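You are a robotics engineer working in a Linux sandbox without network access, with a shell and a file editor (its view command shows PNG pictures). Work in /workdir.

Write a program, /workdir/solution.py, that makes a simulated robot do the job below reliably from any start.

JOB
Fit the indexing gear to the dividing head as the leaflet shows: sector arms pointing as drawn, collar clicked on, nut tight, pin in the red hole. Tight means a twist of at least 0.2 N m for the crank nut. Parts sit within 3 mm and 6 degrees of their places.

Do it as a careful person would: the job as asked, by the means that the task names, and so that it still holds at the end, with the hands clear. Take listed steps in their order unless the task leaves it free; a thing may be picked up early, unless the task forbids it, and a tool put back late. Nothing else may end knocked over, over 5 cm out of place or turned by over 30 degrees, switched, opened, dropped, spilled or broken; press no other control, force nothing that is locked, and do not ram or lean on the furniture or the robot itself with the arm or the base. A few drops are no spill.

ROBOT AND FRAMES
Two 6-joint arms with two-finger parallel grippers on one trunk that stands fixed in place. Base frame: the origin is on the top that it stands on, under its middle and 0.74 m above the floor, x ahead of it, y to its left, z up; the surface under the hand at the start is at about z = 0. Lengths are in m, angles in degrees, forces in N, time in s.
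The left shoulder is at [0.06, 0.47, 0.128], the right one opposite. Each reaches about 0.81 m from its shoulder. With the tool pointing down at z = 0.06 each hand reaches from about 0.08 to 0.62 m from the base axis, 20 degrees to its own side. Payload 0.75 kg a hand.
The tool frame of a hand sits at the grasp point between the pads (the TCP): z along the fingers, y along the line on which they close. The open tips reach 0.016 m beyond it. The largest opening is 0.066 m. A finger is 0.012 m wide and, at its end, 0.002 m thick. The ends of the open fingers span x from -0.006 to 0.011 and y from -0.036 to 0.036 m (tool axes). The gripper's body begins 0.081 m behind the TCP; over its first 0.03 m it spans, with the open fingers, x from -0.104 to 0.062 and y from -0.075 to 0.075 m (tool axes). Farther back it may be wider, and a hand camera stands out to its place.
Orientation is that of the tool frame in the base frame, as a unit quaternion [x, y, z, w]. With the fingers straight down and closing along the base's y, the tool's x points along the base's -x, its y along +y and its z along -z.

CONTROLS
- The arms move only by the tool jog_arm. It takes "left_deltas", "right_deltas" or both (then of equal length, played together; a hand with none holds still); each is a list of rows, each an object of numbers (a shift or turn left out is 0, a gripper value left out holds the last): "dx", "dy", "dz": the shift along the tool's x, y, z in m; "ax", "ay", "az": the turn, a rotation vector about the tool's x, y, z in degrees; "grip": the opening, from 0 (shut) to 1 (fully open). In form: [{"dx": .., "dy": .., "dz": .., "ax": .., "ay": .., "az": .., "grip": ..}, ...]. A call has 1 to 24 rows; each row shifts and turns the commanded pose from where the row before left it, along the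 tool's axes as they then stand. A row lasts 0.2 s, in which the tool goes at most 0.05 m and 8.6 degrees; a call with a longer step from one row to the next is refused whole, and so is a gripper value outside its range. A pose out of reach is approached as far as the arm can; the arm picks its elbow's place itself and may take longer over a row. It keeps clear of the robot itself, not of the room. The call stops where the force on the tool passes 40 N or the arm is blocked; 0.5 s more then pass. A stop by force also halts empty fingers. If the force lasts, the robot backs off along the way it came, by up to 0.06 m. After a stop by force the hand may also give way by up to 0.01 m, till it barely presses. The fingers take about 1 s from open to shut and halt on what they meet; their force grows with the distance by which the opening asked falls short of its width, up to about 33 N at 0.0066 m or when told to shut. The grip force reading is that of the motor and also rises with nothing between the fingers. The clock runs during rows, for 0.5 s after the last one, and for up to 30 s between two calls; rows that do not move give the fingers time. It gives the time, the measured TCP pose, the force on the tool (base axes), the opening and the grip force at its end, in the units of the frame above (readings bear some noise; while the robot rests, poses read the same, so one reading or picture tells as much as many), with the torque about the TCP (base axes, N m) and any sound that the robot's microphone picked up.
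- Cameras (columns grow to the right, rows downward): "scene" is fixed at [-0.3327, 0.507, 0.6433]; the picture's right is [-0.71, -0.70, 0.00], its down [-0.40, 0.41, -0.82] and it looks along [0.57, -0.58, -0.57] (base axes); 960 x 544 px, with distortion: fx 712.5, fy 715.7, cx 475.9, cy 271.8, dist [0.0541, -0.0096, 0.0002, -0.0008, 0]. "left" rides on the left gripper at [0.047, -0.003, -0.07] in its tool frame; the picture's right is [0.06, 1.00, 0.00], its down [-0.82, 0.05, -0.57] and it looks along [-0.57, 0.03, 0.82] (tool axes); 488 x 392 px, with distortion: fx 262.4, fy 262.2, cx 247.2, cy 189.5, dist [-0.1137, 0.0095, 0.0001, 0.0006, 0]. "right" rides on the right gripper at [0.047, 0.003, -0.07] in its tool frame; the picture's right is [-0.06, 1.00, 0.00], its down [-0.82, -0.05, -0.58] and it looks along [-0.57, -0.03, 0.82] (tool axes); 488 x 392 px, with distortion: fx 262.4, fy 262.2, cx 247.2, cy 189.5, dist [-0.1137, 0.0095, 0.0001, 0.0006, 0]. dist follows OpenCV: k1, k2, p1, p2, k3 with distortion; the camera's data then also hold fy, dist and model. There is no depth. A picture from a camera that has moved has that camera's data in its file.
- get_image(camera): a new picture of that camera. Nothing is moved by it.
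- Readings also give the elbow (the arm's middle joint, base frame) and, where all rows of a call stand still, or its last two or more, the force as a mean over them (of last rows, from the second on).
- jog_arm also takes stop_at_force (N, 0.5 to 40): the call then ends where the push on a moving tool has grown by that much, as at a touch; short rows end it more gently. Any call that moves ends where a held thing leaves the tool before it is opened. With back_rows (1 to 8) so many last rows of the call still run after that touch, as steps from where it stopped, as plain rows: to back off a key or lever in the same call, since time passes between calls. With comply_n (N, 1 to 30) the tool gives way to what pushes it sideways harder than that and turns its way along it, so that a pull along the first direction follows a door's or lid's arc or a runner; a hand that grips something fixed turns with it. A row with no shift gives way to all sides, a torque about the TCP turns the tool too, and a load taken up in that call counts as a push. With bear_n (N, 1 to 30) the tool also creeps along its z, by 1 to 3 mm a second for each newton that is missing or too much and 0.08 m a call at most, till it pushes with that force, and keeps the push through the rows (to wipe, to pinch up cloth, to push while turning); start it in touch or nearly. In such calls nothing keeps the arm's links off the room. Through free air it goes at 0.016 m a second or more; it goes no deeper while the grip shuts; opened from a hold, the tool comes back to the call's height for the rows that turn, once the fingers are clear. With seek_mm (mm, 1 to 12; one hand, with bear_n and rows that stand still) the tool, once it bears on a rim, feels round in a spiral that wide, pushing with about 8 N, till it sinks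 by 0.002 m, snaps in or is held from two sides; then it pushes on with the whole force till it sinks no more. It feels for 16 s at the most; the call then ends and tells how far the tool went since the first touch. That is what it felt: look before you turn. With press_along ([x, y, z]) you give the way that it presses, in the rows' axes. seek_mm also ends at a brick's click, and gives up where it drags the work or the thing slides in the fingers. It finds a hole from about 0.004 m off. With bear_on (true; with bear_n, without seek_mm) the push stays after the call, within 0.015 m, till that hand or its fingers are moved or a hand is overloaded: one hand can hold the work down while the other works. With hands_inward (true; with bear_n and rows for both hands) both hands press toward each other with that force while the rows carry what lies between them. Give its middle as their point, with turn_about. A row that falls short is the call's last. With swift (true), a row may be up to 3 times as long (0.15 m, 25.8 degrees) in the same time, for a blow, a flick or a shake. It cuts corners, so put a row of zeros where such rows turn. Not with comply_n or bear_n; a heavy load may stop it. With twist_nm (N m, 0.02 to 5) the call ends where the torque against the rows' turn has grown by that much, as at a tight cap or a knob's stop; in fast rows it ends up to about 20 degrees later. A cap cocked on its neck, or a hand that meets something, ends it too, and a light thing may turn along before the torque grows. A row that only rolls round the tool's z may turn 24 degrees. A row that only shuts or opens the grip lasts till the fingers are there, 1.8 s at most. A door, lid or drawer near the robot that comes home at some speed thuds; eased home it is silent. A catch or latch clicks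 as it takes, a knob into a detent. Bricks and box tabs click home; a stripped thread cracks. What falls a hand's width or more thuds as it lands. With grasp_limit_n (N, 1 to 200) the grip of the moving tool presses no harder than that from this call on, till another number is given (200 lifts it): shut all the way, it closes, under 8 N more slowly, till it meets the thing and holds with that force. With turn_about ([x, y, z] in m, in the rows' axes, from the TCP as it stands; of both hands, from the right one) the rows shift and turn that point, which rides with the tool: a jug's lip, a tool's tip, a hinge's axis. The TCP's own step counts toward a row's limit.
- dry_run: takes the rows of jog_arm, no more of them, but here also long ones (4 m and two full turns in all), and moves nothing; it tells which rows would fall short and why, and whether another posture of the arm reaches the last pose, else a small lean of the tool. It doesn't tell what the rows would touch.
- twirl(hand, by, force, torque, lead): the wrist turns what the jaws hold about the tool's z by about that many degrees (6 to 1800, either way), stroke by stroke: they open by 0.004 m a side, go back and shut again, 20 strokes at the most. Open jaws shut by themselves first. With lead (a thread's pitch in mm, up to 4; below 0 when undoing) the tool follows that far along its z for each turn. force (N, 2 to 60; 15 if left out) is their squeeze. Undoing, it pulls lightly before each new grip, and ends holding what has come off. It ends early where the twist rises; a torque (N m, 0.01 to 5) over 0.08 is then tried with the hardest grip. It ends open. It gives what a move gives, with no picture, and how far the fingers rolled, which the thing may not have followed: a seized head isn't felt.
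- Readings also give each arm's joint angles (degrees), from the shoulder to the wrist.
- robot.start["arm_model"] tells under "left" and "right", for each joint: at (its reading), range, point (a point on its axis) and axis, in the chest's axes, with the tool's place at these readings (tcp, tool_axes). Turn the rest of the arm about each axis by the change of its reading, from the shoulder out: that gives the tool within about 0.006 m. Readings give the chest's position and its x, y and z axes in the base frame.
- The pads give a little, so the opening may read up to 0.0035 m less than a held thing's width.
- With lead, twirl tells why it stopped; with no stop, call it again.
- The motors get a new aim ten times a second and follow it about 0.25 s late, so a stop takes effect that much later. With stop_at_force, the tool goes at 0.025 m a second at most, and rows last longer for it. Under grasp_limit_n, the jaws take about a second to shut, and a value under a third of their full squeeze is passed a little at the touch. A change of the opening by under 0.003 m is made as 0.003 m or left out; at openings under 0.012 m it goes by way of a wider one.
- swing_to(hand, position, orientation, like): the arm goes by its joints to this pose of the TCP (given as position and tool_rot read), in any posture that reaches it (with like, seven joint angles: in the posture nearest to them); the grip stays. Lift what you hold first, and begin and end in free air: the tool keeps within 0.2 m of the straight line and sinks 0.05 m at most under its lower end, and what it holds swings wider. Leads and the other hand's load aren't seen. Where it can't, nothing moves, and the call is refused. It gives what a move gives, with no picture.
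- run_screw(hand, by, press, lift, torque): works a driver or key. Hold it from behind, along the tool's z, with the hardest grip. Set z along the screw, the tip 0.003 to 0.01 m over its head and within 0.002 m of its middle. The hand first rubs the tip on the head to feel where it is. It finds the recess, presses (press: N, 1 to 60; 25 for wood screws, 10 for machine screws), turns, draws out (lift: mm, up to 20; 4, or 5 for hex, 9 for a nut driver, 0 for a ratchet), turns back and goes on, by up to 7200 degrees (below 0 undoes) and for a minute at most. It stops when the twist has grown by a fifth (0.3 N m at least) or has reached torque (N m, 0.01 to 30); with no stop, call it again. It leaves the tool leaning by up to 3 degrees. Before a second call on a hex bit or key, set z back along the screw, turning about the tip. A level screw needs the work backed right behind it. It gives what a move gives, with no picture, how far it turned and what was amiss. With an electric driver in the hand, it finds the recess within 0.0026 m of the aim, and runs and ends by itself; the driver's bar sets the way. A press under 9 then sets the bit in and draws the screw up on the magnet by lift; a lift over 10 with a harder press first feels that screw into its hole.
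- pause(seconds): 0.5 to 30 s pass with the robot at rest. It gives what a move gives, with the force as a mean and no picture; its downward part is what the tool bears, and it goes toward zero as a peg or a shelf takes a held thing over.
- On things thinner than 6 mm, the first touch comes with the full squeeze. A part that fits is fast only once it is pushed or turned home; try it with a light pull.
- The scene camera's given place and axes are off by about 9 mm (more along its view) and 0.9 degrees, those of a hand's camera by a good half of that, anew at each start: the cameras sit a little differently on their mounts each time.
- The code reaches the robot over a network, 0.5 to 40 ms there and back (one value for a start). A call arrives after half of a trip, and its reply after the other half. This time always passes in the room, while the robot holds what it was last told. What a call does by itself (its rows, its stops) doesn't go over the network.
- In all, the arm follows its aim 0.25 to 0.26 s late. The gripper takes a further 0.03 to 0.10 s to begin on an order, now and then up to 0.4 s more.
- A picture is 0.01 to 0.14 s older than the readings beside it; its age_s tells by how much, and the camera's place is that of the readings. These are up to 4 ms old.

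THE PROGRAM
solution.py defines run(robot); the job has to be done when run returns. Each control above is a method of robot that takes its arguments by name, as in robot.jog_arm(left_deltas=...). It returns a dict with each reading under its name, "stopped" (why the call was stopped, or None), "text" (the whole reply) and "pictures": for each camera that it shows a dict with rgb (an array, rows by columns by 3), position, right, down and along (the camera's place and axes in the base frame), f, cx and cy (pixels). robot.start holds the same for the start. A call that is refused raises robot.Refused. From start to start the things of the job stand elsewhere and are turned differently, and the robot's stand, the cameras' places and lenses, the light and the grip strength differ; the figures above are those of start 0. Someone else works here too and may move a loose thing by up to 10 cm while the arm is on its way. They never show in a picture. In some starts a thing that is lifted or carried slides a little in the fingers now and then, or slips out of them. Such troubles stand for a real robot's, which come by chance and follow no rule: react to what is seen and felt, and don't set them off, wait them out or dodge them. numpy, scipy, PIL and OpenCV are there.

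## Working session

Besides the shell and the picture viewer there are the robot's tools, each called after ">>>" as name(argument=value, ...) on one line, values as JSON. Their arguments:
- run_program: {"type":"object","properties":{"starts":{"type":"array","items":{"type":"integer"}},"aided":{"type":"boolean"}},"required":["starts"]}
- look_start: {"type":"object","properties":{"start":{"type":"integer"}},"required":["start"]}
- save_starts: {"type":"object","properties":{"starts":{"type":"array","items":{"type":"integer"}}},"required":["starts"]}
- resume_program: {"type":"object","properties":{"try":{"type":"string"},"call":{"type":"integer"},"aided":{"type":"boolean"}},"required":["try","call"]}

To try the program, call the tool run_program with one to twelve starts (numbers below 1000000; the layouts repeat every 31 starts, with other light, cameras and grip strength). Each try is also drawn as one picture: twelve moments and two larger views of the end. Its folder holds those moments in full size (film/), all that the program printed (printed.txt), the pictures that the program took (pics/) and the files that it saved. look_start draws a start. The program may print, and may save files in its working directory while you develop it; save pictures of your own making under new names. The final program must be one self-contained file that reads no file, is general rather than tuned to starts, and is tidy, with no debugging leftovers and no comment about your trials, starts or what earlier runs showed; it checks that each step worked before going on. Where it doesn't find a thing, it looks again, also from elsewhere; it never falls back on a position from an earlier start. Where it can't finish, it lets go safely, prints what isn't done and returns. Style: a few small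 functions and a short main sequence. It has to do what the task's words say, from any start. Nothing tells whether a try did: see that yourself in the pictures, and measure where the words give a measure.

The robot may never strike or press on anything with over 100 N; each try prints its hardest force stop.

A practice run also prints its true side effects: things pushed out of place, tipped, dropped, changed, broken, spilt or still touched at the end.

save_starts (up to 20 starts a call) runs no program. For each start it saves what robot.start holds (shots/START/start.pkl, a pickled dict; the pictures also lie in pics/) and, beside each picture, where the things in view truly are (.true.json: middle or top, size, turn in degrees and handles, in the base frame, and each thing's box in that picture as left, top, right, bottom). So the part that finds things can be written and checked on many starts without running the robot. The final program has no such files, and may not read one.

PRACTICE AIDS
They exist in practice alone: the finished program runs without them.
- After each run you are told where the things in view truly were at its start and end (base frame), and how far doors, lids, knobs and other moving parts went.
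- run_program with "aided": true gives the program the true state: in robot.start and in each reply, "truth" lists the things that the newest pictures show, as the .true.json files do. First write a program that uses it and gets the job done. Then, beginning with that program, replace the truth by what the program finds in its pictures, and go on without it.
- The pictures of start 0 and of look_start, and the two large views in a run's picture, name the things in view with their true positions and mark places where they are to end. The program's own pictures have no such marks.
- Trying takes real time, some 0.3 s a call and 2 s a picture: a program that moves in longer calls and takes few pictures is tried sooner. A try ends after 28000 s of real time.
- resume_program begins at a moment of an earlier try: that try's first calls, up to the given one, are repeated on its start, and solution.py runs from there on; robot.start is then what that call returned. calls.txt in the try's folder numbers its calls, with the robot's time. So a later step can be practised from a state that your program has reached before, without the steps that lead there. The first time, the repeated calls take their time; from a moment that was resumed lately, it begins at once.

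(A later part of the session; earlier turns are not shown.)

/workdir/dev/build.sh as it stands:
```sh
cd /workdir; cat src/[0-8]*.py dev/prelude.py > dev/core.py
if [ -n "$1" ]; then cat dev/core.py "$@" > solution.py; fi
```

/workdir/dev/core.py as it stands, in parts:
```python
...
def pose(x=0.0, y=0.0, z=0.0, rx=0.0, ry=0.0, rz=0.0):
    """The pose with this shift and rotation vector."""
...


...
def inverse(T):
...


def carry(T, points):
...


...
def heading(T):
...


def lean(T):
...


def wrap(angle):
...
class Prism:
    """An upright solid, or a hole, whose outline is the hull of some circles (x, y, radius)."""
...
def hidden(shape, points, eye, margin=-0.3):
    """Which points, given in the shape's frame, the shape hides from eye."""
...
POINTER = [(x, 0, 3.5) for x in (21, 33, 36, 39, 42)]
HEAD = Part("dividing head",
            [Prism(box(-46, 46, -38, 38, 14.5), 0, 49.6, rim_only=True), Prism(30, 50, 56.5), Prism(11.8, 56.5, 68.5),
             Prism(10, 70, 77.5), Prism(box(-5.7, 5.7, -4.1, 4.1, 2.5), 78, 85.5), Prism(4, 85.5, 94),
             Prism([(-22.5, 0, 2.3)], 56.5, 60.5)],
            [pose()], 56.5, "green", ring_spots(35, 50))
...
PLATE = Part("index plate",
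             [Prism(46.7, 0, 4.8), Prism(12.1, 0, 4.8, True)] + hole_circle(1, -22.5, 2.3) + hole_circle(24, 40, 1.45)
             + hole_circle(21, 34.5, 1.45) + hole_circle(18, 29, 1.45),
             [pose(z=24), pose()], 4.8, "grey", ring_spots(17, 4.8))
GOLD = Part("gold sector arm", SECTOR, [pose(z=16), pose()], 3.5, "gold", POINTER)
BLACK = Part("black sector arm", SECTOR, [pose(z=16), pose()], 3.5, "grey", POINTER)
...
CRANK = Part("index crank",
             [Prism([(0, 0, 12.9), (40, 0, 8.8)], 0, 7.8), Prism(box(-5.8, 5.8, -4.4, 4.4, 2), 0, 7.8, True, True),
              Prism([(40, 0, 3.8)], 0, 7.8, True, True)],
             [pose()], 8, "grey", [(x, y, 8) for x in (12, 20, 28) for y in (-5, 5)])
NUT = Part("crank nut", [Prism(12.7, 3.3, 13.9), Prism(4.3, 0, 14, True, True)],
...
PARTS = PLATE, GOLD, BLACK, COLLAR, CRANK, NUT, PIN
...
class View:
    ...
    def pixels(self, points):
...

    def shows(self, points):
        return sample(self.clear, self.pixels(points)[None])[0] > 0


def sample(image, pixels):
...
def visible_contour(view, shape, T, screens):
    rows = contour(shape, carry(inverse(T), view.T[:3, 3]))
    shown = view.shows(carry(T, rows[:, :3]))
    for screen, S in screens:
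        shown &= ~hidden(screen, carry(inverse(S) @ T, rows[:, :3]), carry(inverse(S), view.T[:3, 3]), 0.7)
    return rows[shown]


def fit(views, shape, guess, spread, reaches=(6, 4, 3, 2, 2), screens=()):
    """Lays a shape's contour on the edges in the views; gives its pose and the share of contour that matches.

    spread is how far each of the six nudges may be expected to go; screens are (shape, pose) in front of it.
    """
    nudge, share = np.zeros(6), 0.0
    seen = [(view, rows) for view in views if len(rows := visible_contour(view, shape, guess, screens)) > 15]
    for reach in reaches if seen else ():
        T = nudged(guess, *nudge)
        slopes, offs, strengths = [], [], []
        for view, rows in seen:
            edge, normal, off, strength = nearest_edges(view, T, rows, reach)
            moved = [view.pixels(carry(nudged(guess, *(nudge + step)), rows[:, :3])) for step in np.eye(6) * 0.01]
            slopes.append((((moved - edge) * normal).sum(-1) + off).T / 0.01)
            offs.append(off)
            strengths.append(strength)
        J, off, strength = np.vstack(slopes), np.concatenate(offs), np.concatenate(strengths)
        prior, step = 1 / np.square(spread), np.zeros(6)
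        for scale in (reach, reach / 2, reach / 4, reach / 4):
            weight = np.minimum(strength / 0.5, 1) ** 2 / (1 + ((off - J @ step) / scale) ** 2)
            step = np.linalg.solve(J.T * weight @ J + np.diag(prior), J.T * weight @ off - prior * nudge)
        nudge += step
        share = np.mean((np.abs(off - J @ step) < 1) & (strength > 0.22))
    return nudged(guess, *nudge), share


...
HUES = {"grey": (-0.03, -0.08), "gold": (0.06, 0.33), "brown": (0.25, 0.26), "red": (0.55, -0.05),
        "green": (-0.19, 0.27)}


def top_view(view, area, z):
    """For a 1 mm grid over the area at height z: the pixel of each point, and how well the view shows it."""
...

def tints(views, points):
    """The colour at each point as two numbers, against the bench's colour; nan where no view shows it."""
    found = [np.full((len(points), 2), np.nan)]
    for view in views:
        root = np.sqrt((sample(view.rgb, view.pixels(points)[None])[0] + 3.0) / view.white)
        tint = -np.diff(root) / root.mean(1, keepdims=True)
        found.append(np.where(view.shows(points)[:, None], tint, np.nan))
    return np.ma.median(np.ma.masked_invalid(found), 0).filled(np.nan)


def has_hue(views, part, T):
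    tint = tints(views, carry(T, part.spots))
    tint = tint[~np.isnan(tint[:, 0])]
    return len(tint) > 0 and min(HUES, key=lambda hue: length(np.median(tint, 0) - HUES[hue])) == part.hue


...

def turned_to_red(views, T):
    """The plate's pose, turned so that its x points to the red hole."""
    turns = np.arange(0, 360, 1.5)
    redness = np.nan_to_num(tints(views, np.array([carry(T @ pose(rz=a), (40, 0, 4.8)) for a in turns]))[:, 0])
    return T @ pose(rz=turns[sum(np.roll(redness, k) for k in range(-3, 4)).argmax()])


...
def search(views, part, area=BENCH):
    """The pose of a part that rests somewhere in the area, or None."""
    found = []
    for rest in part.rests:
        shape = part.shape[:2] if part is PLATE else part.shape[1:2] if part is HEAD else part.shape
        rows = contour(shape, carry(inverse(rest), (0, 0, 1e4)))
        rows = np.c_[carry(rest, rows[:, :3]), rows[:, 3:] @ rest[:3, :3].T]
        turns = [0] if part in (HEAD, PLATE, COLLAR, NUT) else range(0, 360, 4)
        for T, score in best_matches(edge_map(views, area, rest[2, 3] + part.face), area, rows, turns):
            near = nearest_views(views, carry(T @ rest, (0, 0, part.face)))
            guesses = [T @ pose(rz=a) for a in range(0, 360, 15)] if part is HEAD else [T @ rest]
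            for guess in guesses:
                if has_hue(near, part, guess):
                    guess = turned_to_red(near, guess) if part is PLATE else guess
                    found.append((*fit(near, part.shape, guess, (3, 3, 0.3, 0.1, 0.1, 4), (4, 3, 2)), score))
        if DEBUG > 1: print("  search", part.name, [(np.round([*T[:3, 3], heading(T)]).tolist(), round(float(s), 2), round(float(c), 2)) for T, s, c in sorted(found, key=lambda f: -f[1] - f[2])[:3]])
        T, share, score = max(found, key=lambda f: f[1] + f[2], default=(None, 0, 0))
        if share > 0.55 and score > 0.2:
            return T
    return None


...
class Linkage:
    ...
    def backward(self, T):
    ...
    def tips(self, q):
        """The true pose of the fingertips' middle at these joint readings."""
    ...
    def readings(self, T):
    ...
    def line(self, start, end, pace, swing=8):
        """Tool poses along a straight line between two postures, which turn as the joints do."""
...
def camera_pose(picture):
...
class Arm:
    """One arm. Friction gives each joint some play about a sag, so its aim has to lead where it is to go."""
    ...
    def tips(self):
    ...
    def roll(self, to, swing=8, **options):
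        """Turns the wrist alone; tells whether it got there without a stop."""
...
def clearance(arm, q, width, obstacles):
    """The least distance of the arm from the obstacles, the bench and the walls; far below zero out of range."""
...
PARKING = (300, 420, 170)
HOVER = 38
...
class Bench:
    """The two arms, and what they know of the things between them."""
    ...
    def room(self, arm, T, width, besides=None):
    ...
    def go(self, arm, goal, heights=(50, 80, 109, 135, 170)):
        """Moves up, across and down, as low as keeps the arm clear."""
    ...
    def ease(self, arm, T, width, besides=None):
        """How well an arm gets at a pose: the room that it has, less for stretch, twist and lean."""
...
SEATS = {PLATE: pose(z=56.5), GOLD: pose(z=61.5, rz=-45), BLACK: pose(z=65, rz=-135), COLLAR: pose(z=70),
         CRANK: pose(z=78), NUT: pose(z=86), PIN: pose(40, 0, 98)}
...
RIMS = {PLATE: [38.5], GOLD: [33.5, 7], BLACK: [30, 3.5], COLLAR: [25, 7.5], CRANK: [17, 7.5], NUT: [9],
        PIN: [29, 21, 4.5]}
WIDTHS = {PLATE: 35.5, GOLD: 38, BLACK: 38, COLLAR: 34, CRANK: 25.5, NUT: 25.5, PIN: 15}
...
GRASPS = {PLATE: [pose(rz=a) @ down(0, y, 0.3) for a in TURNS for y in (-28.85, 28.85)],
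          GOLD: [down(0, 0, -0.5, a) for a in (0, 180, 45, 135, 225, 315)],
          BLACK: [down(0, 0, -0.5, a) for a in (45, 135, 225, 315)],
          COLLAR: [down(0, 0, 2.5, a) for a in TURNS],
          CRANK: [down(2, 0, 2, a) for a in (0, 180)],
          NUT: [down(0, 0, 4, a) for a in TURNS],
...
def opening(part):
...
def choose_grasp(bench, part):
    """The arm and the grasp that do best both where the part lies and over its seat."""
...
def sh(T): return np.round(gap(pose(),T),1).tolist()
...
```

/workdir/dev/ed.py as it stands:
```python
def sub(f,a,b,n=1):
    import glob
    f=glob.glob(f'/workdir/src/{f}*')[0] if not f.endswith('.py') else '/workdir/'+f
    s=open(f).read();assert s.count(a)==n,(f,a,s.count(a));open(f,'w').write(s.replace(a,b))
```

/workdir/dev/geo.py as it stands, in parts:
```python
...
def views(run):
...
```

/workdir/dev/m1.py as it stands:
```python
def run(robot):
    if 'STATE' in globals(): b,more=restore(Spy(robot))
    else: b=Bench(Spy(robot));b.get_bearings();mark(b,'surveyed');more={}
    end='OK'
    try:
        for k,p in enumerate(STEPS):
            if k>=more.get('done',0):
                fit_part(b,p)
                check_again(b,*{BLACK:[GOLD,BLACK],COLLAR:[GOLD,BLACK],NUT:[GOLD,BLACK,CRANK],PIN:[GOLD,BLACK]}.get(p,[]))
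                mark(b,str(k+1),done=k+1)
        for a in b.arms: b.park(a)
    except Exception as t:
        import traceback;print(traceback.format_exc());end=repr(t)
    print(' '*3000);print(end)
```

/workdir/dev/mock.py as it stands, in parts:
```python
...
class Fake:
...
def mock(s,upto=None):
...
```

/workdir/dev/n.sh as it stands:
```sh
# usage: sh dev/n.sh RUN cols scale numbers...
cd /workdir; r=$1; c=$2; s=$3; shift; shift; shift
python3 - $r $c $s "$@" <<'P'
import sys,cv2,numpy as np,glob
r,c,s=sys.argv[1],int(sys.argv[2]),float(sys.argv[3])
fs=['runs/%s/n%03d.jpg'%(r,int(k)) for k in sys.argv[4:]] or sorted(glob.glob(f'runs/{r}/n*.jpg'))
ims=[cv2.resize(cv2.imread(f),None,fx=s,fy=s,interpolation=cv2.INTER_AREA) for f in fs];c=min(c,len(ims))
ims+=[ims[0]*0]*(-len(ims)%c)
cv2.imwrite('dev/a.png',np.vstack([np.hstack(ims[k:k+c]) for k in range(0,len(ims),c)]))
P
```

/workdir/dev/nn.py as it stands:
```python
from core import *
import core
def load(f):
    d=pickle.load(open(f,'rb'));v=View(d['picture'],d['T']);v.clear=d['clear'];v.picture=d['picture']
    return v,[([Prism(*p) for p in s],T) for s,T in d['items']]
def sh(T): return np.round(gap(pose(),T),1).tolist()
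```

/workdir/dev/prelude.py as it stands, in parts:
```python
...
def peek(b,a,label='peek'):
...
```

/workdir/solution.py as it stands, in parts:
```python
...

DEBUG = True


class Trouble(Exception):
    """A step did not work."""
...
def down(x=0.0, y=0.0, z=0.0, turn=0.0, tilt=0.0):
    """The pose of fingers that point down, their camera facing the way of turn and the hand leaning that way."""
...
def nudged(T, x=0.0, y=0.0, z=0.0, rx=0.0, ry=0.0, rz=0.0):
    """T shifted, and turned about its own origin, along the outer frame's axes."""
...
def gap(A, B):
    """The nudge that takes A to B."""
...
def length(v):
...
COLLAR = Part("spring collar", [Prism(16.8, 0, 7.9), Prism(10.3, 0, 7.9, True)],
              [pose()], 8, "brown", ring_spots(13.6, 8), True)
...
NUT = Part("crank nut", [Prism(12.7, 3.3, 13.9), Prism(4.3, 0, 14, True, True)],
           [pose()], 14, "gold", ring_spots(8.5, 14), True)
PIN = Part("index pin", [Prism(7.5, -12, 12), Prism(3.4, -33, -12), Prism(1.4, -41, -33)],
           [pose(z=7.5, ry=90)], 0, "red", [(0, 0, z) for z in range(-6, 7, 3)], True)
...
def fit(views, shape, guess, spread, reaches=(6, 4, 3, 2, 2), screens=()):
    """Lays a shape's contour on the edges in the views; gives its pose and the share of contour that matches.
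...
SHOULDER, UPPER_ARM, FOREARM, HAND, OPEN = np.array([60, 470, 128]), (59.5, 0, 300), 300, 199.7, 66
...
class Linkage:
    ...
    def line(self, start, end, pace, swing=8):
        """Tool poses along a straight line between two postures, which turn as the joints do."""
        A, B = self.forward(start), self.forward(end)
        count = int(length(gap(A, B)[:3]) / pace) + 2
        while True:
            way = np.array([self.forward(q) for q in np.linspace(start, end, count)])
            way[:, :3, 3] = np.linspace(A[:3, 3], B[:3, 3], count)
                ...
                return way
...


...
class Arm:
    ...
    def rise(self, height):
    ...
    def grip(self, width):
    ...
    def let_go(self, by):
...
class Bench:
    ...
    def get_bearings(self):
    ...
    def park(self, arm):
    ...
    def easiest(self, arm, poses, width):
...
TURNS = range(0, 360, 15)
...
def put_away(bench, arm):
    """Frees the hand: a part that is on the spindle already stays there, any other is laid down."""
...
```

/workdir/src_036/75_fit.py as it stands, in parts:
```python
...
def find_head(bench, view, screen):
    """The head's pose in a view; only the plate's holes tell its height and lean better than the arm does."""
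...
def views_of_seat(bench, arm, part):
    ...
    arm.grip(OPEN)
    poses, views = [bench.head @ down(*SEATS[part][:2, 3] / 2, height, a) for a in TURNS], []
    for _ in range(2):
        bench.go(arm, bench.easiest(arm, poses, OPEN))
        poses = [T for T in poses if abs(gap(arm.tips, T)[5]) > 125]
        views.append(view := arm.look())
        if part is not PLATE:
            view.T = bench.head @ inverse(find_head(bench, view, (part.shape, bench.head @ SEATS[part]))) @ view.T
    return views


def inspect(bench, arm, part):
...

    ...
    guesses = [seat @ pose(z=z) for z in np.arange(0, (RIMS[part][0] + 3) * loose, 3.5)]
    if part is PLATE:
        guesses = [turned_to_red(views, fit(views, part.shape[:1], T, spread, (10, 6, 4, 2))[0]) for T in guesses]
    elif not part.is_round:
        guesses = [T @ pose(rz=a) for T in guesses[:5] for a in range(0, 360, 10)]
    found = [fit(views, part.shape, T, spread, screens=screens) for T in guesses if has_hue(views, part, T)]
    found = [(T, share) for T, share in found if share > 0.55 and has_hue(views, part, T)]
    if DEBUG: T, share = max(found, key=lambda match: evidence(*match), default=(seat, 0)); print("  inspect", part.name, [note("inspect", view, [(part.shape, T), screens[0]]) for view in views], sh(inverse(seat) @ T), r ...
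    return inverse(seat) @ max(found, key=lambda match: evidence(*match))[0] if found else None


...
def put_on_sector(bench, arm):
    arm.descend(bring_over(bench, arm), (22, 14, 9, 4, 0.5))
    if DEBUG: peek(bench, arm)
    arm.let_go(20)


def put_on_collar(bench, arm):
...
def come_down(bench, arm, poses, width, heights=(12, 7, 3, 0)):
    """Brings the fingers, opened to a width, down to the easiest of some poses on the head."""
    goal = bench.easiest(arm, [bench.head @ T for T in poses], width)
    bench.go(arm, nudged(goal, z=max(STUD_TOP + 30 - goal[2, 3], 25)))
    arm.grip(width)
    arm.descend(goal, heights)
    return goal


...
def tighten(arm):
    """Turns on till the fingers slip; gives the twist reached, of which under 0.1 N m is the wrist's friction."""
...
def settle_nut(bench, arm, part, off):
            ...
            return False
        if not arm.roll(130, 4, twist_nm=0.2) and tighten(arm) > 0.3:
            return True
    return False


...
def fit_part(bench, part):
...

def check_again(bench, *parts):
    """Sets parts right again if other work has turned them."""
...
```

```bash
cd /workdir && cat > dev/st.py <<'E'
from mock import *
def state(run,label):
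    st=pickle.load(open(f'/workdir/runs/{run}/state_{label}.pkl','rb'));b=Bench(Fake())
    for a,s in zip(b.arms,st['arms']): a.given_mount,a.linkage.mount,a.linkage.errors,a.aim,a.sag,n,a.held=s;a.q=a.aim
    b.head=st['head'];b.places={p:st['places'][p.name] for p in PARTS if p.name in st['places']};b.fitted={k:[Prism(*p) for p in st['fitted'][k.name]] for k in (HEAD,*PARTS) if k.name in st['fitted']};b.fixtures=[([Prism(*p) for p in s],T) for s,T in st['fixtures']]
    b.askew={p:st['askew'][p.name] for p in PARTS if p.name in st.get('askew',{})};b.spots=st['spots']
    return b
E
cat > /tmp/t.py <<'E'
from st import *
b=state('036_start9','7');a=b.arms[1]
for q in ([63,20,86,33,75,7],[75,26,69,1,84,-1]):
    q=np.array(q,float);T=a.linkage.tips(q);print(sh(inverse(b.head)@T),180-lean(T),b.room(a,T,66),clearance(a,q,66,[(b.stack,b.head)]),[round(clearance(a,q,66,[f])) for f in b.fixtures])
print(sh(b.head),sh(state('036_start9','6').head),sh(state('036_start9','1').head),sh(state('036_start9','surveyed').head))
E
./py /tmp/t.py; grep -h "passed its limit" runs/03[2-6]*/printed.txt | cut -c1-120 | wc -l;  grep -A1 "passed its limit" runs/03[4-6]*/printed.txt | sed 's/(the readings.*//' | cut -c1-170
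```

```text
[31.3, -26.8, 123.2, 138.9, -55.1, -4.8] 30.48853677916773 1.842453029515731 1.841656806252523 [83, 118, 165, 165, 55, 125, 131, 126, 153]
[13.6, -5.3, 131.5, -178.1, 23.2, 0.9] 0.5410444776989607 21.705148585846416 21.715410275844192 [78, 114, 195, 205, 81, 151, 124, 164, 205]
[185.9, 10.8, -2.9, -0.2, -0.3, -89.5] [186.5, 10.0, 0.1, -0.3, -0.3, -89.6] [186.5, 10.1, -0.5, 0.3, -0.3, -89.7] [186.1, 10.2, -0.0, 0.1, -0.0, -89.7]
22
runs/034_start1/printed.txt:   [153 jog_arm] stopped in row 3 (right hand): the force on the tool passed its limit at 45 N 
runs/034_start1/printed.txt-  stop [ 64.  -5. 141. -16.  42.  -7.] [ 63.  -3. 142. -16.  40.  -8.]
--
runs/034_start1/printed.txt:   [948 jog_arm] stopped in row 3 (right hand): the force on the tool passed its limit at 40 N 
runs/034_start1/printed.txt-  stop [74. 32. 71. -4. 75. 72.] [78. 31. 71.  1. 78. 69.]
--
runs/034_start1/printed.txt:   [958 jog_arm] stopped in row 22 (right hand): the force on the tool passed its limit at 44 N 
runs/034_start1/printed.txt-  stop [ 73.  20.  82.  -3.  75. 144.] [ 73.  24.  84.  -3.  72. 144.]
--
runs/034_start1/printed.txt:   [983 jog_arm] stopped in row 22 (right hand): the force on the tool passed its limit at 44 N 
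runs/034_start1/printed.txt-  stop [ 74.  19.  84.  -3.  74. 155.] [ 74.  24.  84.  -3.  72. 155.]
--
runs/034_start1/printed.txt:   [994 jog_arm] stopped in row 22 (right hand): the force on the tool passed its limit at 40 N 
runs/034_start1/printed.txt-  stop [ 75.  19.  84.  -3.  74. 166.] [ 75.  23.  86.  -3.  72. 166.]
--
runs/034_start1/printed.txt:   [1003 jog_arm] stopped in row 22 (right hand): the force on the tool passed its limit at 43 N 
runs/034_start1/printed.txt-  stop [76. 20. 82. -3. 75. -2.] [76. 24. 83. -3. 73. -3.]
--
runs/034_start1/printed.txt:   [1012 jog_arm] stopped in row 22 (right hand): the force on the tool passed its limit at 42 N 
runs/034_start1/printed.txt-  stop [ 73.  20.  82.  -3.  75. 143.] [ 74.  24.  84.  -3.  72. 143.]
--
runs/034_start1/printed.txt:   [1027 jog_arm] heard: pop | stopped in row 3 (right hand): the force on the tool passed its limit at 40 N 
runs/034_start1/printed.txt-  stop [74. 32. 71. -4. 76. 72.] [78. 32. 73. -1. 77. 72.]
--
runs/034_start4/printed.txt:   [117 jog_arm] stopped in row 2 (right hand): the force on the tool passed its limit at 400 N 
runs/034_start4/printed.txt-  stop [76. 29. 70. -4. 81. 32.] [76. 30. 64. -4. 85. 33.]
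--
runs/034_start5/printed.txt:   [137 jog_arm] stopped in row 3 (right hand): the force on the tool passed its limit at 49 N 
runs/034_start5/printed.txt-  stop [ 55. -15. 151. -11.  40. -10.] [ 54. -12. 152. -12.  38. -10.]
--
runs/034_start5/printed.txt:   [144 jog_arm] stopped in row 3 (right hand): the force on the tool passed its limit at 58 N 
runs/034_start5/printed.txt-  stop [ 30. -13. 149.  10.  50. 131.] [ 30. -11. 150.   9.  47. 130.]
--
runs/034_start6/printed.txt:   [168 jog_arm] stopped in row 3 (right hand): the force on the tool passed its limit at 54 N 
runs/034_start6/printed.txt-  stop [  9. -12. 148.   8.  52. 109.] [ 10. -10. 149.   7.  50. 110.]
--
runs/034_start6/printed.txt:   [173 jog_arm] stopped in row 3 (right hand): the force on the tool passed its limit at 40 N 
runs/034_start6/printed.txt-  stop [  9. -12. 148.   8.  52. 109.] [  9. -10. 149.   8.  51. 109.]
--
runs/034_start7/printed.txt:   [158 jog_arm] stopped in row 2 (right hand): the force on the tool passed its limit at 40 N 
runs/034_start7/printed.txt-  stop [ 65.  -2. 133.   2.  38. -82.] [ 65.   1. 133.   2.  38. -82.]
--
runs/034_start7/printed.txt:   [172 jog_arm] stopped in row 2 (right hand): the force on the tool passed its limit at 47 N 
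runs/034_start7/printed.txt-  stop [ 66.  -1. 132.   1.  39. -82.] [ 66.   1. 133.   1.  38. -82.]
--
runs/034_start7/printed.txt:   [184 jog_arm] stopped in row 2 (right hand): the force on the tool passed its limit at 45 N 
runs/034_start7/printed.txt-  stop [ 66.  -1. 132.   0.  39. -82.] [ 66.   2. 133.   2.  38. -82.]
--
runs/036_start10/printed.txt:   [589 jog_arm] stopped in row 16 (right hand): the force on the tool passed its limit at 47 N 
runs/036_start10/printed.txt-  stop [ 70.  13.  94.   6.  62. 146.] [ 71.  18.  93.   5.  62. 143.]
--
runs/036_start9/printed.txt:   [569 jog_arm] stopped in row 23 (right hand): the force on the tool passed its limit at 40 N 
runs/036_start9/printed.txt-  stop [63. 20. 86. 33. 75.  7.] [75. 26. 69.  1. 84. -1.]
--
runs/036_start9/printed.txt:   [596 jog_arm] stopped in row 13 (right hand): the force on the tool passed its limit at 43 N 
runs/036_start9/printed.txt-  stop [ 70.   5. 115.  16.  28. 154.] [ 70.  12. 116.  16.  29. 154.]
```

```bash
cd /workdir && cat > /tmp/t.py <<'E'
from st import *
from nn import load
b=state('036_start9','7');a=b.arms[1];b.head=state('036_start9','6').head
for n in (66,67,68,69):
    v,_=load('runs/036_start9/n%03d.pkl'%n);q=a.linkage.backward(camera_pose(v.picture)@inverse(a.given_mount));print(n,q,sh(inverse(b.head)@a.linkage.tips(q)))
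E
./py /tmp/t.py; sed -n '556,580p' runs/036_start9/calls.txt | tr '\n' ';'
```

```text
66 [ 62.8  -2.  133.6 116.3  23.5  48.8] [43.8, 0.7, 129.2, -1.3, -118.2, -1.5]
67 [ 63.1   4.9 134.4 128.2  28.3  34.3] [35.8, -2.1, 94.2, 0.6, -117.9, -0.8]
68 [74.1 24.8 70.2  1.1 84.3 -1.2] [20.8, -0.5, 132.3, -178.1, 24.1, 0.6]
69 [ 73.7  24.3  71.6   1.4  83.6 132.6] [18.3, -0.2, 129.2, 47.1, -173.5, -0.1]
556 1052.0 s jog_arm;557 1053.3 s jog_arm;558 1055.9 s jog_arm;559 1057.0 s jog_arm;560 1058.1 s jog_arm;561 1060.5 s jog_arm;562 1061.8 s jog_arm;563 1061.8 s get_image;564 1063.8 s jog_arm;565 1065.7 s jog_arm;566 1067.2 s jog_arm;567 1068.7 s jog_arm;568 1070.2 s jog_arm;569 1075.4 s jog_arm;570 1076.7 s jog_arm;571 1078.2 s jog_arm;572 1079.4 s jog_arm;573 1080.3 s jog_arm;574 1082.6 s jog_arm;575 1082.6 s get_image;576 1087.5 s jog_arm;577 1087.5 s get_image;578 1090.3 s jog_arm;579 1091.2 s jog_arm;580 1095.6 s jog_arm;
```

```bash
cd /workdir && grep -H -E "twist" runs/03[3-6]*/printed.txt | sed -E 's/\(the readings.*//; s/runs.//; s/.printed.txt//; s/ +/ /g' | cut -c1-200 | head -60
```

```text
034_start1: twist 8 0.18 1.7 89.5
034_start1: twist 8 0.34 2.3 89.5
034_start1: twist 8 0.29 1.6 89.5
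034_start1: twist 8 0.31 1.9 89.5
034_start1: twist 8 0.34 2.0 89.5
034_start1: twist 8 0.45 2.3 89.5
036_start10: twist [0.2, 0.28, 0.29, 0.29, 0.15, 0.23, 0.28] 1.8 88.6
036_start10: twist [0.23, 0.24, 0.28, 0.31, 0.28, 0.3, 0.23] 1.7 88.5
036_start10: twist [0.21, 0.21, 0.25, 0.26, 0.26, 0.33, 0.36] 2.6 88.2
036_start4: twist [0.27, 0.37, 0.37, 0.34, 0.34, 0.35, 0.39] 2.7 86.8
036_start5: twist [0.39, 0.3, 0.4, 0.27, 0.22, 0.26, 0.32] 2.2 90.2
036_start6: twist [0.39, 0.36, 0.38, 0.49, 0.37, 0.34, 0.37] 2.3 91.3
036_start8: twist [0.27, 0.36, 0.37, 0.42, 0.37, 0.38, 0.32] 2.3 87.4
036_start9: twist [0.29, 0.4, 0.4, 0.29, 0.29, 0.33, 0.29] 1.7 88.7
```

```bash
cd /workdir && cat > /tmp/e.py <<'E'
from ed import sub
sub('35','''def tints(views, points):
    """The colour at each point as two numbers, against the bench's colour; nan where no view shows it."""
    found = [np.full((len(points), 2), np.nan)]
    for view in views:
        root = np.sqrt((sample(view.rgb, view.pixels(points)[None])[0] + 3.0) / view.white)
        tint = -np.diff(root) / root.mean(1, keepdims=True)
        found.append(np.where(view.shows(points)[:, None], tint, np.nan))
''','''def tints(views, points, screens=()):
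    """How red, yellow and light each point is against the bench; nan where no view shows it."""
    found = [np.full((len(points), 3), np.nan)]
    for view in views:
        root = np.sqrt((sample(view.rgb, view.pixels(points)[None])[0] + 3.0) / view.white)
        light = root.mean(1, keepdims=True)
        found.append(np.where(view.shows(points, screens)[:, None], np.c_[-np.diff(root) / light, light], np.nan))
''')
sub('35','''    tint = tint[~np.isnan(tint[:, 0])]
''','''    tint = tint[~np.isnan(tint[:, 0]), :2]
''')
sub('35','''def turned_to_red(views, T):
    """The plate's pose, turned so that its x points to the red hole."""
    turns = np.arange(0, 360, 1.5)
    redness = np.nan_to_num(tints(views, np.array([carry(T @ pose(rz=a), (40, 0, 4.8)) for a in turns]))[:, 0])
    return T @ pose(rz=turns[sum(np.roll(redness, k) for k in range(-3, 4)).argmax()])
''','''def turned_to_mark(views, part, T, screens=()):
    """A part's pose, turned so that its mark lies where the views look the most like it."""
    spots, look = MARKS[part]
    turned = [T @ pose(rz=a) for a in np.arange(0, 360, 1.5)]
    likeness = np.array([tints(views, np.array([carry(T, spot) for T in turned]), screens) @ look for spot in spots])
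    likeness = np.ma.masked_invalid(likeness)
    return turned[(likeness - np.ma.median(likeness)).filled(0).sum(0).argmax()]
''')
sub('35','''turned_to_red(near, guess)''','''turned_to_mark(near, part, guess)''')
sub('35','''        "green": (-0.19, 0.27)}
''','''        "green": (-0.19, 0.27)}
MARKS = {PLATE: ([(40, y, 4.8) for y in range(-3, 4)], (1, 0, 0)), GOLD: (POINTER, (1, 1, 0)),
         BLACK: (POINTER, (0, -1, -1)), CRANK: (CRANK.spots, (0, 0, -1))}
''')
sub('25','''[(x, y, 8) for x in (12, 20, 28) for y in (-5, 5)]''','''[(x, y, 8) for x in (12, 22, 32, 42) for y in (-6, 6)]''')
sub('30','''    def shows(self, points):
        return sample(self.clear, self.pixels(points)[None])[0] > 0
''','''    def shows(self, points, screens=()):
        """Which points are in the picture, and not behind one of the screens, each a shape and its pose."""
        shown = sample(self.clear, self.pixels(points)[None])[0] > 0
        for shape, T in screens:
            shown &= ~hidden(shape, carry(inverse(T), points), carry(inverse(T), self.T[:3, 3]), 0.7)
        return shown
''')
sub('30','''    shown = view.shows(carry(T, rows[:, :3]))
    for screen, S in screens:
        shown &= ~hidden(screen, carry(inverse(S) @ T, rows[:, :3]), carry(inverse(S), view.T[:3, 3]), 0.7)
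    return rows[shown]
''','''    return rows[view.shows(carry(T, rows[:, :3]), screens)]
''')
sub('30','''    spread is how far each of the six nudges may be expected to go; screens are (shape, pose) in front of it.''','''    spread is how far each of the six nudges may be expected to go.''')
E
./py /tmp/e.py; sh dev/build.sh; cat > /tmp/t.py <<'E'
from nn import *
import re,glob,time
bad=0;n=0;t0=time.time()
for f in sorted(glob.glob('runs/03[5-6]*/printed.txt')):
    for l in open(f):
        m=re.match(r'  inspect (gold sector arm|black sector arm|index crank|index plate) \[(\d+), (\d+)\] (\[.*?\]) ([\d.]+) (.*)',l)
        if not m: continue
        part={p.name:p for p in PARTS}[m[1]]
        key={GOLD:'gol',BLACK:'bla',CRANK:'cra',PLATE:'pla'}[part];t=re.search(key+r'\((.*?)\|(-?\d+),(\d+)',m[6])
        if not t: continue
        L=[load(f[:-11]+'n%03d.pkl'%int(k)) for k in (m[2],m[3])];views=[x[0] for x in L];screens=[L[0][1][1]];head=screens[0][1]
        T=turned_to_mark(views,part,head@SEATS[part] if part is not PLATE else L[0][1][0][1],screens if part is not PLATE else ())
        d=wrap(heading(T)-int(t[2]));n+=1
        if abs(d)>3.5: print(f[5:16],key,m[2],round(d,1),t[0],m[4])
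print(n,(time.time()-t0)/n)
E
./py /tmp/t.py
```

```text
036_start10 bla 20 -3.9 bla(181,19,71|135,0 [0.0, -0.2, 0.8, 0.1, 0.2, -0.5]
036_start10 bla 37 -3.7 bla(181,19,71|135,0 [0.2, -0.6, 0.0, -0.0, -0.0, 0.3]
036_start10 cra 59 -147.2 cra(189,-8,82|-92,0 [-0.4, -0.1, 0.0, -0.0, -0.0, -2.0]
036_start10 bla 70 -3.7 bla(181,20,71|135,0 [0.1, -0.1, 0.0, -0.0, -0.0, 103.7]
036_start4/ cra 63 -144.1 cra(190,-8,82|-91,0 [-0.3, 0.2, 0.0, -0.0, 0.0, -1.4]
036_start5/ cra 44 -145.7 cra(190,-8,82|-90,6 [-0.1, -0.0, 1.7, 0.2, 6.1, -0.2]
036_start5/ cra 46 -148.7 cra(190,-8,82|-90,1 [-0.2, 0.0, 0.3, 1.5, 1.9, -0.0]
036_start5/ cra 61 -147.7 cra(190,-8,82|-91,0 [-0.4, -0.1, 0.0, -0.0, -0.0, -1.3]
036_start5/ bla 72 -3.5 bla(181,19,71|135,0 [-0.1, -0.2, 0.0, 0.0, -0.0, -0.0]
036_start6/ cra 42 -146.9 cra(190,-8,82|-90,1 [-0.3, 0.3, 0.5, 2.3, 1.6, -0.7]
036_start6/ cra 57 -145.7 cra(190,-8,82|-91,0 [-0.2, -0.0, 0.0, 0.0, -0.0, -1.6]
036_start8/ gol 11 -4.9 gol(181,1,74|-134,13 [-0.1, 0.0, 4.3, 1.9, -12.2, 0.9]
036_start8/ gol 13 -3.9 gol(181,1,74|-135,12 [-0.1, -0.0, 4.4, 1.4, -12.4, 0.2]
036_start8/ gol 17 3.6 gol(181,-1,70|-135,14 [-0.0, 0.1, 4.8, -7.5, 5.3, 0.8]
036_start8/ bla 28 -4.6 bla(181,20,71|135,0 [-0.0, -0.4, 0.5, -0.1, 0.1, -0.0]
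036_start8/ cra 52 -143.0 cra(190,-8,82|-91,7 [-0.1, 0.1, 2.3, 0.1, 7.3, -0.1]
036_start8/ cra 54 -150.0 cra(190,-8,82|-90,2 [0.1, 0.3, 0.4, 1.6, 1.8, 0.4]
036_start8/ bla 67 -4.5 bla(181,20,71|135,0 [-0.5, -0.1, 0.0, -0.0, -0.0, -0.3]
036_start8/ cra 69 -146.0 cra(190,-8,82|-91,0 [-0.1, 0.1, 0.0, 0.0, 0.0, -0.5]
036_start9/ cra 46 -146.7 cra(190,-8,82|-90,2 [-0.3, -0.0, 0.3, 1.3, 1.8, 0.1]
036_start9/ cra 61 -147.1 cra(190,-8,82|-91,0 [-0.4, 0.1, 0.0, -0.0, -0.0, -1.5]
94 0.16388477670385482
```

```bash
cd /workdir && sh dev/n.sh 036_start10 2 0.8 59 60
```

```text
(no output)
```

View /workdir/dev/a.png

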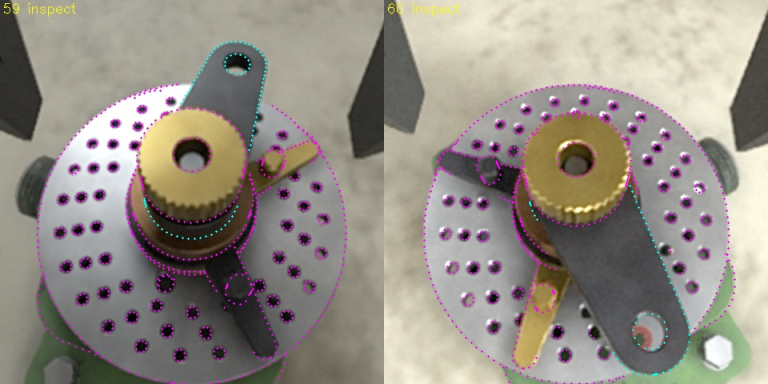

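```bash
cd /workdir && cat > /tmp/e.py <<'E'
from ed import sub
sub('25','''[(x, y, 8) for x in (12, 22, 32, 42) for y in (-6, 6)]''','''[(x, y, 8) for x in (12, 20, 28) for y in (-5, 5)]''')
sub('35','''BLACK: (POINTER, (0, -1, -1)), CRANK: (CRANK.spots, (0, 0, -1))}''','''BLACK: (POINTER, (0, -1, -1))}''')
sub('40','''        count = int(length(gap(A, B)[:3]) / pace) + 2
''','''        count = int(max(length(gap(A, B)[:3]) / pace, lean(inverse(A) @ B) / 3)) + 2
''')
sub('75','''    poses, views = [bench.head @ down(*SEATS[part][:2, 3] / 2, height, a) for a in TURNS], []
    for _ in range(2):
        bench.go(arm, bench.easiest(arm, poses, OPEN))
        poses = [T for T in poses if abs(gap(arm.tips, T)[5]) > 125]
        views.append(view := arm.look())
        if part is not PLATE:
            view.T = bench.head @ inverse(find_head(bench, view, (part.shape, bench.head @ SEATS[part]))) @ view.T
    return views
''','''    poses, views = [bench.head @ down(*SEATS[part][:2, 3] / 2, height, a) for a in TURNS], []
    for _ in range(2):
        bench.go(arm, bench.easiest(arm, poses, OPEN))
        poses = [T for T in poses if abs(gap(arm.tips, T)[5]) > 125]
        views.append(arm.look())
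    if part is not PLATE:
        heads = [find_head(bench, view, (part.shape, bench.head @ SEATS[part])) for view in views]
        bench.head, views[1].T = heads[0], heads[0] @ inverse(heads[1]) @ views[1].T
    return views
''')
sub('75','''    if part is PLATE:
        guesses = [turned_to_red(views, fit(views, part.shape[:1], T, spread, (10, 6, 4, 2))[0]) for T in guesses]
    elif not part.is_round:
        guesses = [T @ pose(rz=a) for T in guesses[:5] for a in range(0, 360, 10)]
''','''    if part is PLATE:
        guesses = [fit(views, part.shape[:1], T, spread, (10, 6, 4, 2))[0] for T in guesses]
    if part in MARKS:
        guesses = [turned_to_mark(views, part, T, screens) for T in guesses]
    if part is CRANK:
        guesses = [T @ pose(rz=a) for T in guesses for a in np.arange(0, 360 * loose, 10)]
''')
sub('75','''    if DEBUG: peek(bench, arm)
    arm.let_go(14)
''','''    if DEBUG: peek(bench, arm)
    arm.let_go(14)
    arm.rise(65)
''')
sub('75','''    goal = bench.easiest(arm, [bench.head @ T for T in poses], width)
    bench.go''','''    goal = bench.easiest(arm, [bench.head @ T for T in poses], width)
    if DEBUG: print("  come down", round(bench.room(arm, goal, width), 1), round(180 - lean(goal)))
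    if bench.room(arm, nudged(goal, z=4), width) < 0:
        raise Trouble("there is no room for the fingers")
    bench.go''')
sub('75','''        if not arm.roll(130, 4, twist_nm=0.2) and tighten(arm) > 0.3:
            return True
''','''        if not arm.roll(130, 4, twist_nm=0.2) and tighten(arm) > 0.26:
            if DEBUG: probe_twist(arm)
            return True
''')
E
./py /tmp/e.py; cat >> dev/prelude.py <<'E'
def probe_twist(a):
    out=[]
    for t in (0.24,0.28,0.32,0.38):
        a.grip(36);a.roll(a.aim[5]-45);a.grip(0);f=a.robot.pause(seconds=0.5)[a.side+'_finger_force']
        out.append(not a.roll(a.aim[5]+44,2,twist_nm=t))
        if not out[-1]: break
    print('   probe',f,out)
E
cat > src/90_main.py <<'E'
# ---------------------------------------------------------------- the job

# Work on a part may turn these others, which are therefore looked at once more after it.
DISTURBS = {BLACK: [GOLD, BLACK], COLLAR: [GOLD, BLACK], NUT: [GOLD, BLACK, CRANK], PIN: [GOLD, BLACK]}


def withdraw(bench, arm):
    """Frees a hand and takes it away from the work."""
    try:
        put_away(bench, arm)
        bench.park(arm)
    except (Trouble, arm.robot.Refused) as trouble:
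        print(trouble)


def run(robot):
    bench = Bench(robot)
    try:
        bench.get_bearings()
        for part in PARTS:
            fit_part(bench, part)
            check_again(bench, DISTURBS.get(part, []))
        print("The indexing gear is fitted.")
    except (Trouble, robot.Refused) as trouble:
        print(f"Not done, as {trouble}. Not fitted:", ", ".join(p.name for p in PARTS if p not in bench.fitted))
    for arm in bench.arms:
        withdraw(bench, arm)
E
sed -i 's/def check_again(bench, \*parts)/def check_again(bench, parts)/' src/75_fit.py
sed -i 's/check_again(b,\*{/check_again(b,{/' dev/m1.py
cat > dev/final.sh <<'E'
cd /workdir; cat src/[0-9]*.py | grep -v -E '^\s*if DEBUG' | python3 -c "
import sys;s=sys.stdin.read().replace('\nDEBUG = True\n','');assert 'DEBUG' not in s;open('solution.py','w').write(s)"
python3 -m py_compile solution.py; awk 'length>120{print FILENAME": "FNR" too long"}' solution.py; wc -l solution.py
E
sh dev/final.sh; sed -n 1,20p solution.py
```

```text
solution.py: 496 too long
solution.py: 821 too long
solution.py: 872 too long
solution.py: 1146 too long
1222 solution.py
"""Fits the indexing gear to the dividing head.

The arms first calibrate themselves on the bench's texture. Each part is then found by its outline, taken,
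measured in the fingers and threaded onto the spindle, and its seat is checked in a picture.
Lengths are in mm and angles in degrees; poses are 4 x 4 matrices.
"""
from itertools import combinations, product

import cv2
import numpy as np
from scipy.optimize import least_squares
from scipy.spatial.transform import Rotation


class Trouble(Exception):
    """A step did not work."""


# ---------------------------------------------------------------- poses
```

>>> run_program(starts=[11,12])

```text
start 11: the program ran to its end; ended at 1294 s after 692 calls; force stops 0; side effects: none; picture: runs/037_start11/film.png
truly, at the start (base frame, m): index plate middle [0.155, 0.264, 0.027], turned -25.0 degrees; gold sector arm middle [0.202, -0.126, 0.022], turned -77.0 degrees; black sector arm middle [0.22, -0.204, 0.022], turned -77.0 degrees; index crank middle [0.05, -0.178, 0.004], turned 102.0 degrees; index pin middle [0.149, -0.074, 0.008], turned -66.0 degrees; spring collar middle [0.085, 0.071, 0.004], turned -82.0 degrees; crank nut middle [0.213, 0.135, 0.007], turned 7.0 degrees; leaflet middle [0.487, 0.027, 0.133], turned -87.0 degrees; arm rest middle [0.211, -0.162, 0.008], turned -77.0 degrees; disc rest middle [0.155, 0.264, 0.012], turned -60.0 degrees; pin block middle [0.11, -0.3, 0.015], turned -90.0 degrees
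truly, at the end (base frame, m): index plate middle [0.19, 0.01, 0.059], turned -91.0 degrees; gold sector arm middle [0.18, 0.0, 0.067], turned -135.0 degrees; black sector arm middle [0.181, 0.02, 0.071], turned 135.0 degrees; index crank middle [0.19, -0.008, 0.082], turned -91.0 degrees; index pin middle [0.189, -0.03, 0.083], turned 113.0 degrees; spring collar middle [0.19, 0.01, 0.074], turned 179.0 degrees; crank nut middle [0.19, 0.01, 0.093], turned -10.0 degrees; disc rest middle [0.155, 0.264, 0.012], turned -60.0 degrees; pin block middle [0.11, -0.3, 0.015], turned -90.0 degrees; arm rest middle [0.212, -0.159, 0.008], turned -77.0 degrees; leaflet middle [0.487, 0.027, 0.133], turned -87.0 degrees
the left arm was stopped on its way
the left arm was stopped on its way
The indexing gear is fitted.

start 12: the program ran to its end; ended at 392 s after 223 calls; force stops 0; side effects: none; picture: runs/037_start12/film.png
truly, at the start (base frame, m): index plate middle [0.29, 0.143, 0.027], turned -57.0 degrees; gold sector arm middle [0.322, -0.224, 0.022], turned -94.0 degrees; black sector arm middle [0.316, -0.304, 0.022], turned -94.0 degrees; index crank middle [0.104, -0.194, 0.004], turned 132.0 degrees; index pin middle [0.208, -0.331, 0.008], turned 16.0 degrees; spring collar middle [0.006, 0.121, 0.004], turned 134.0 degrees; crank nut middle [0.161, 0.342, 0.007], turned -172.0 degrees; leaflet middle [0.501, 0.011, 0.133], turned -87.0 degrees; disc rest middle [0.29, 0.143, 0.012], turned -92.0 degrees; arm rest middle [0.319, -0.261, 0.008], turned -94.0 degrees; pin block middle [0.11, -0.3, 0.015], turned -90.0 degrees
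truly, at the end (base frame, m): index plate middle [0.19, 0.01, 0.059], turned -90.0 degrees; gold sector arm middle [0.18, 0.001, 0.067], turned -136.0 degrees; black sector arm middle [0.181, 0.02, 0.071], turned 135.0 degrees; index crank middle [0.104, -0.194, 0.004], turned 132.0 degrees; index pin middle [0.208, -0.331, 0.008], turned 16.0 degrees; spring collar middle [0.006, 0.121, 0.004], turned 134.0 degrees; crank nut middle [0.161, 0.342, 0.007], turned -172.0 degrees; arm rest middle [0.324, -0.257, 0.008], turned -94.0 degrees; pin block middle [0.11, -0.3, 0.015], turned -90.0 degrees; disc rest middle [0.29, 0.143, 0.012], turned -92.0 degrees
the left arm has no clear way
the left arm has no clear way
the left arm has no clear way
the left arm has no clear way
the left arm has no clear way
Not done, as the spring collar could not be put on. Not fitted: spring collar, index crank, crank nut, index pin
```

```bash
cd /workdir && sh dev/build.sh && cat dev/tr.py && cat > dev/plan.py <<'E'
from mock import *
import sys,time
def tele(a,T,pace=0): a.q=a.aim=a.linkage.readings(T)
Arm.step=tele
for s in map(int,sys.argv[1:]):
    out=[];t0=time.time()
    for p in PARTS:
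        b=mock(s,p)
        if p not in b.places: out.append(p.name+' ?');continue
        try:
            a,g=choose_grasp(b,p);T=b.places[p]@g;proper=any(g is x for x in GRASPS[p])
            if not proper: out.append(f'{p.name} makeshift {b.room(a,T,opening(p),p):.0f} lean {180-lean(T):.0f}')
            for k,st in enumerate((down(*PARKING*np.array([1,a.sign,1])),b.easiest(a,[b.head@down(0,0,116,x) for x in TURNS],66))):
                stage=f'to{k}';tele(a,st);a.width=66;a.part=None
                core.approach(b,a,p,g) if hasattr(core,'approach') else b.go(a,nudged(T,z=HOVER))
            stage='from';tele(a,nudged(T,z=25));a.part=p;a.held=inverse(g);a.width=WIDTHS[p];b.places.pop(p)
            if proper:
                seat=max((SEATS[p]@pose(rz=x) for x in (TURNS if p.is_round else [0])),key=lambda S:b.ease(a,nudged(b.head@S@g,z=45),a.width+8))
                b.go(a,nudged(b.head@seat@g@pose(-12,1.6*a.held[1,3]),z=RIMS[p][0]+14))
        except Trouble as e: out.append(f'{p.name} {stage}: {e}')
    print(s,round(time.time()-t0),out,flush=True)
E
(./py dev/plan.py $(seq 0 2 30) > /tmp/a.txt &  ./py dev/plan.py $(seq 1 2 30) > /tmp/b.txt; wait); cat /tmp/a.txt /tmp/b.txt | sort -n
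```

```text
import json,pickle,glob,numpy as np
from core import *
OFF={'gold sector arm':-13.5,'black sector arm':-13.5,'index crank':-18}
def truth(s):
    T={}
    for c in ['scene','left','right']:
        for t in json.load(open(f'/workdir/shots/{s%31}/pics/000_{c}.true.json'))['things']: T[t['name']]=t
    if s%31==17: T['index crank']=dict(centre=[.063,-.168,.004],yaw=-81,foot_top_z=[0,0])
    o={}
    for n,t in T.items():
        P=pose(t['centre'][0]*1e3,t['centre'][1]*1e3,t['foot_top_z'][0]*1e3,rz=t['yaw'])@pose(OFF.get(n,0))
        if n=='index pin':P=P@pose(y=-14.5,rz=-90)@pose(z=7.5,ry=90)
        if n=='leaflet':P=P@pose(y=-96.5,rz=90)
        o[n]=P
    return o
def survey(f,cal=True):
    log=pickle.load(open(f,'rb'));V=[]
    for h,sg in(('left',1),('right',-1)):
        ls=[l for l in log if l[0]==h];L=Linkage(SHOULDER*(1,sg,1),find_mount(ls[0][3],[l[1] for l in ls]))
        V+=[HandView(l[1],L,l[2],66) for l in ls]
    if cal:calibrate(V)
    return V
0 3 ['index pin makeshift 6 lean 9']
1 3 ['index pin makeshift 12 lean 0']
2 2 ['index pin makeshift 16 lean 0']
3 2 []
4 2 ['index pin makeshift 24 lean 0']
5 2 []
6 3 []
7 2 ['index crank makeshift 7 lean 0', 'index pin makeshift 57 lean 0']
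8 2 []
9 2 []
10 2 []
11 3 ['index pin makeshift 11 lean 0']
12 3 ['spring collar to0: the left arm has no clear way']
13 3 []
14 3 ['index pin makeshift 15 lean 0']
15 2 ['index pin makeshift 64 lean 0']
16 3 ['index crank makeshift 5 lean 9']
17 3 []
18 3 ['index pin makeshift 0 lean 13']
19 3 []
20 3 ['index pin makeshift 17 lean 0']
21 2 []
22 2 []
23 3 ['index pin makeshift 12 lean 9']
24 3 []
25 3 []
26 3 []
27 3 ['spring collar to0: the left arm has no clear way', 'index pin makeshift 34 lean 0']
28 3 ['crank nut makeshift 36 lean 10', 'index pin makeshift 13 lean 9']
29 3 []
30 4 ['spring collar makeshift 13 lean 13']
```

```bash
cd /workdir && cat > /tmp/t.py <<'E'
from mock import *
for s in (12,27):
    p=COLLAR;b=mock(s,p);a,g=choose_grasp(b,p);T=nudged(b.places[p]@g,z=HOVER)
    print(sh(T),a.linkage.readings(T),b.room(a,T,66))
    S=down(*PARKING*np.array([1,a.sign,1]))
    for z in (50,80,109,135,170):
        B=nudged(T,z=max(z-T[2,3],0))
        print(z,a.linkage.readings(B),[round(b.room(a,a.linkage.tips(a.linkage.backward(X)),66)) for X in a.linkage.line(a.linkage.readings(S),a.linkage.readings(B),25)])
E
./py /tmp/t.py
```

```text
[6.0, 121.0, 40.5, 166.9, 67.4, -0.0] [-99.1   8.3 114.   -0.   57.7  36.9] 11.992299060669083
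50 [-99.1   7.4 113.2  -0.   59.5  36.9] [77, 66, 53, 38, 24, 11, 0, -7, -9, -7, 0, 11, 25, 41, 59, 50, 28, 14, 10]
80 [-99.1   4.7 110.3  -0.   65.   36.9] [77, 66, 52, 38, 23, 10, -2, -9, -12, -11, -6, 4, 17, 32, 48, 54, 31, 13, 7]
109 [-99.1   2.6 106.9  -0.   70.4  36.9] [77, 66, 52, 37, 23, 9, -3, -11, -15, -15, -10, -1, 10, 24, 40, 57, 35, 16, 5]
135 [-99.1   1.2 103.5  -0.   75.3  36.9] [77, 65, 52, 37, 22, 8, -4, -13, -17, -17, -13, -5, 6, 19, 34, 51, 39, 18, 4]
170 [-99.1  -0.1  98.3  -0.   81.8  36.9] [77, 65, 52, 37, 22, 7, -5, -14, -19, -20, -16, -9, 1, 14, 29, 45, 45, 23, 6]
[8.0, 129.0, 40.5, 166.3, 68.9, -0.0] [-99.    7.  115.8  -0.   57.2  36. ] 16.441053499644553
50 [-99.   6. 115.  -0.  59.  36.] [77, 66, 53, 39, 25, 11, 0, -7, -10, -9, -3, 7, 20, 36, 53, 56, 35, 20, 16]
80 [-99.    3.3 112.1  -0.   64.6  36. ] [77, 66, 53, 38, 24, 10, -1, -10, -14, -13, -9, 0, 12, 26, 42, 60, 38, 21, 13]
109 [-99.    1.2 108.7  -0.   70.1  36. ] [77, 65, 51, 35, 20, 5, -6, -14, -17, -15, -9, 1, 15, 30, 48, 44, 24, 11]
135 [-99.   -0.3 105.3  -0.   75.   36. ] [77, 65, 51, 35, 19, 5, -7, -16, -19, -18, -12, -3, 10, 25, 41, 48, 26, 11]
170 [-99.   -1.6 100.1  -0.   81.5  36. ] [77, 65, 51, 35, 19, 4, -9, -17, -21, -21, -16, -7, 5, 19, 35, 53, 31, 13]
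```

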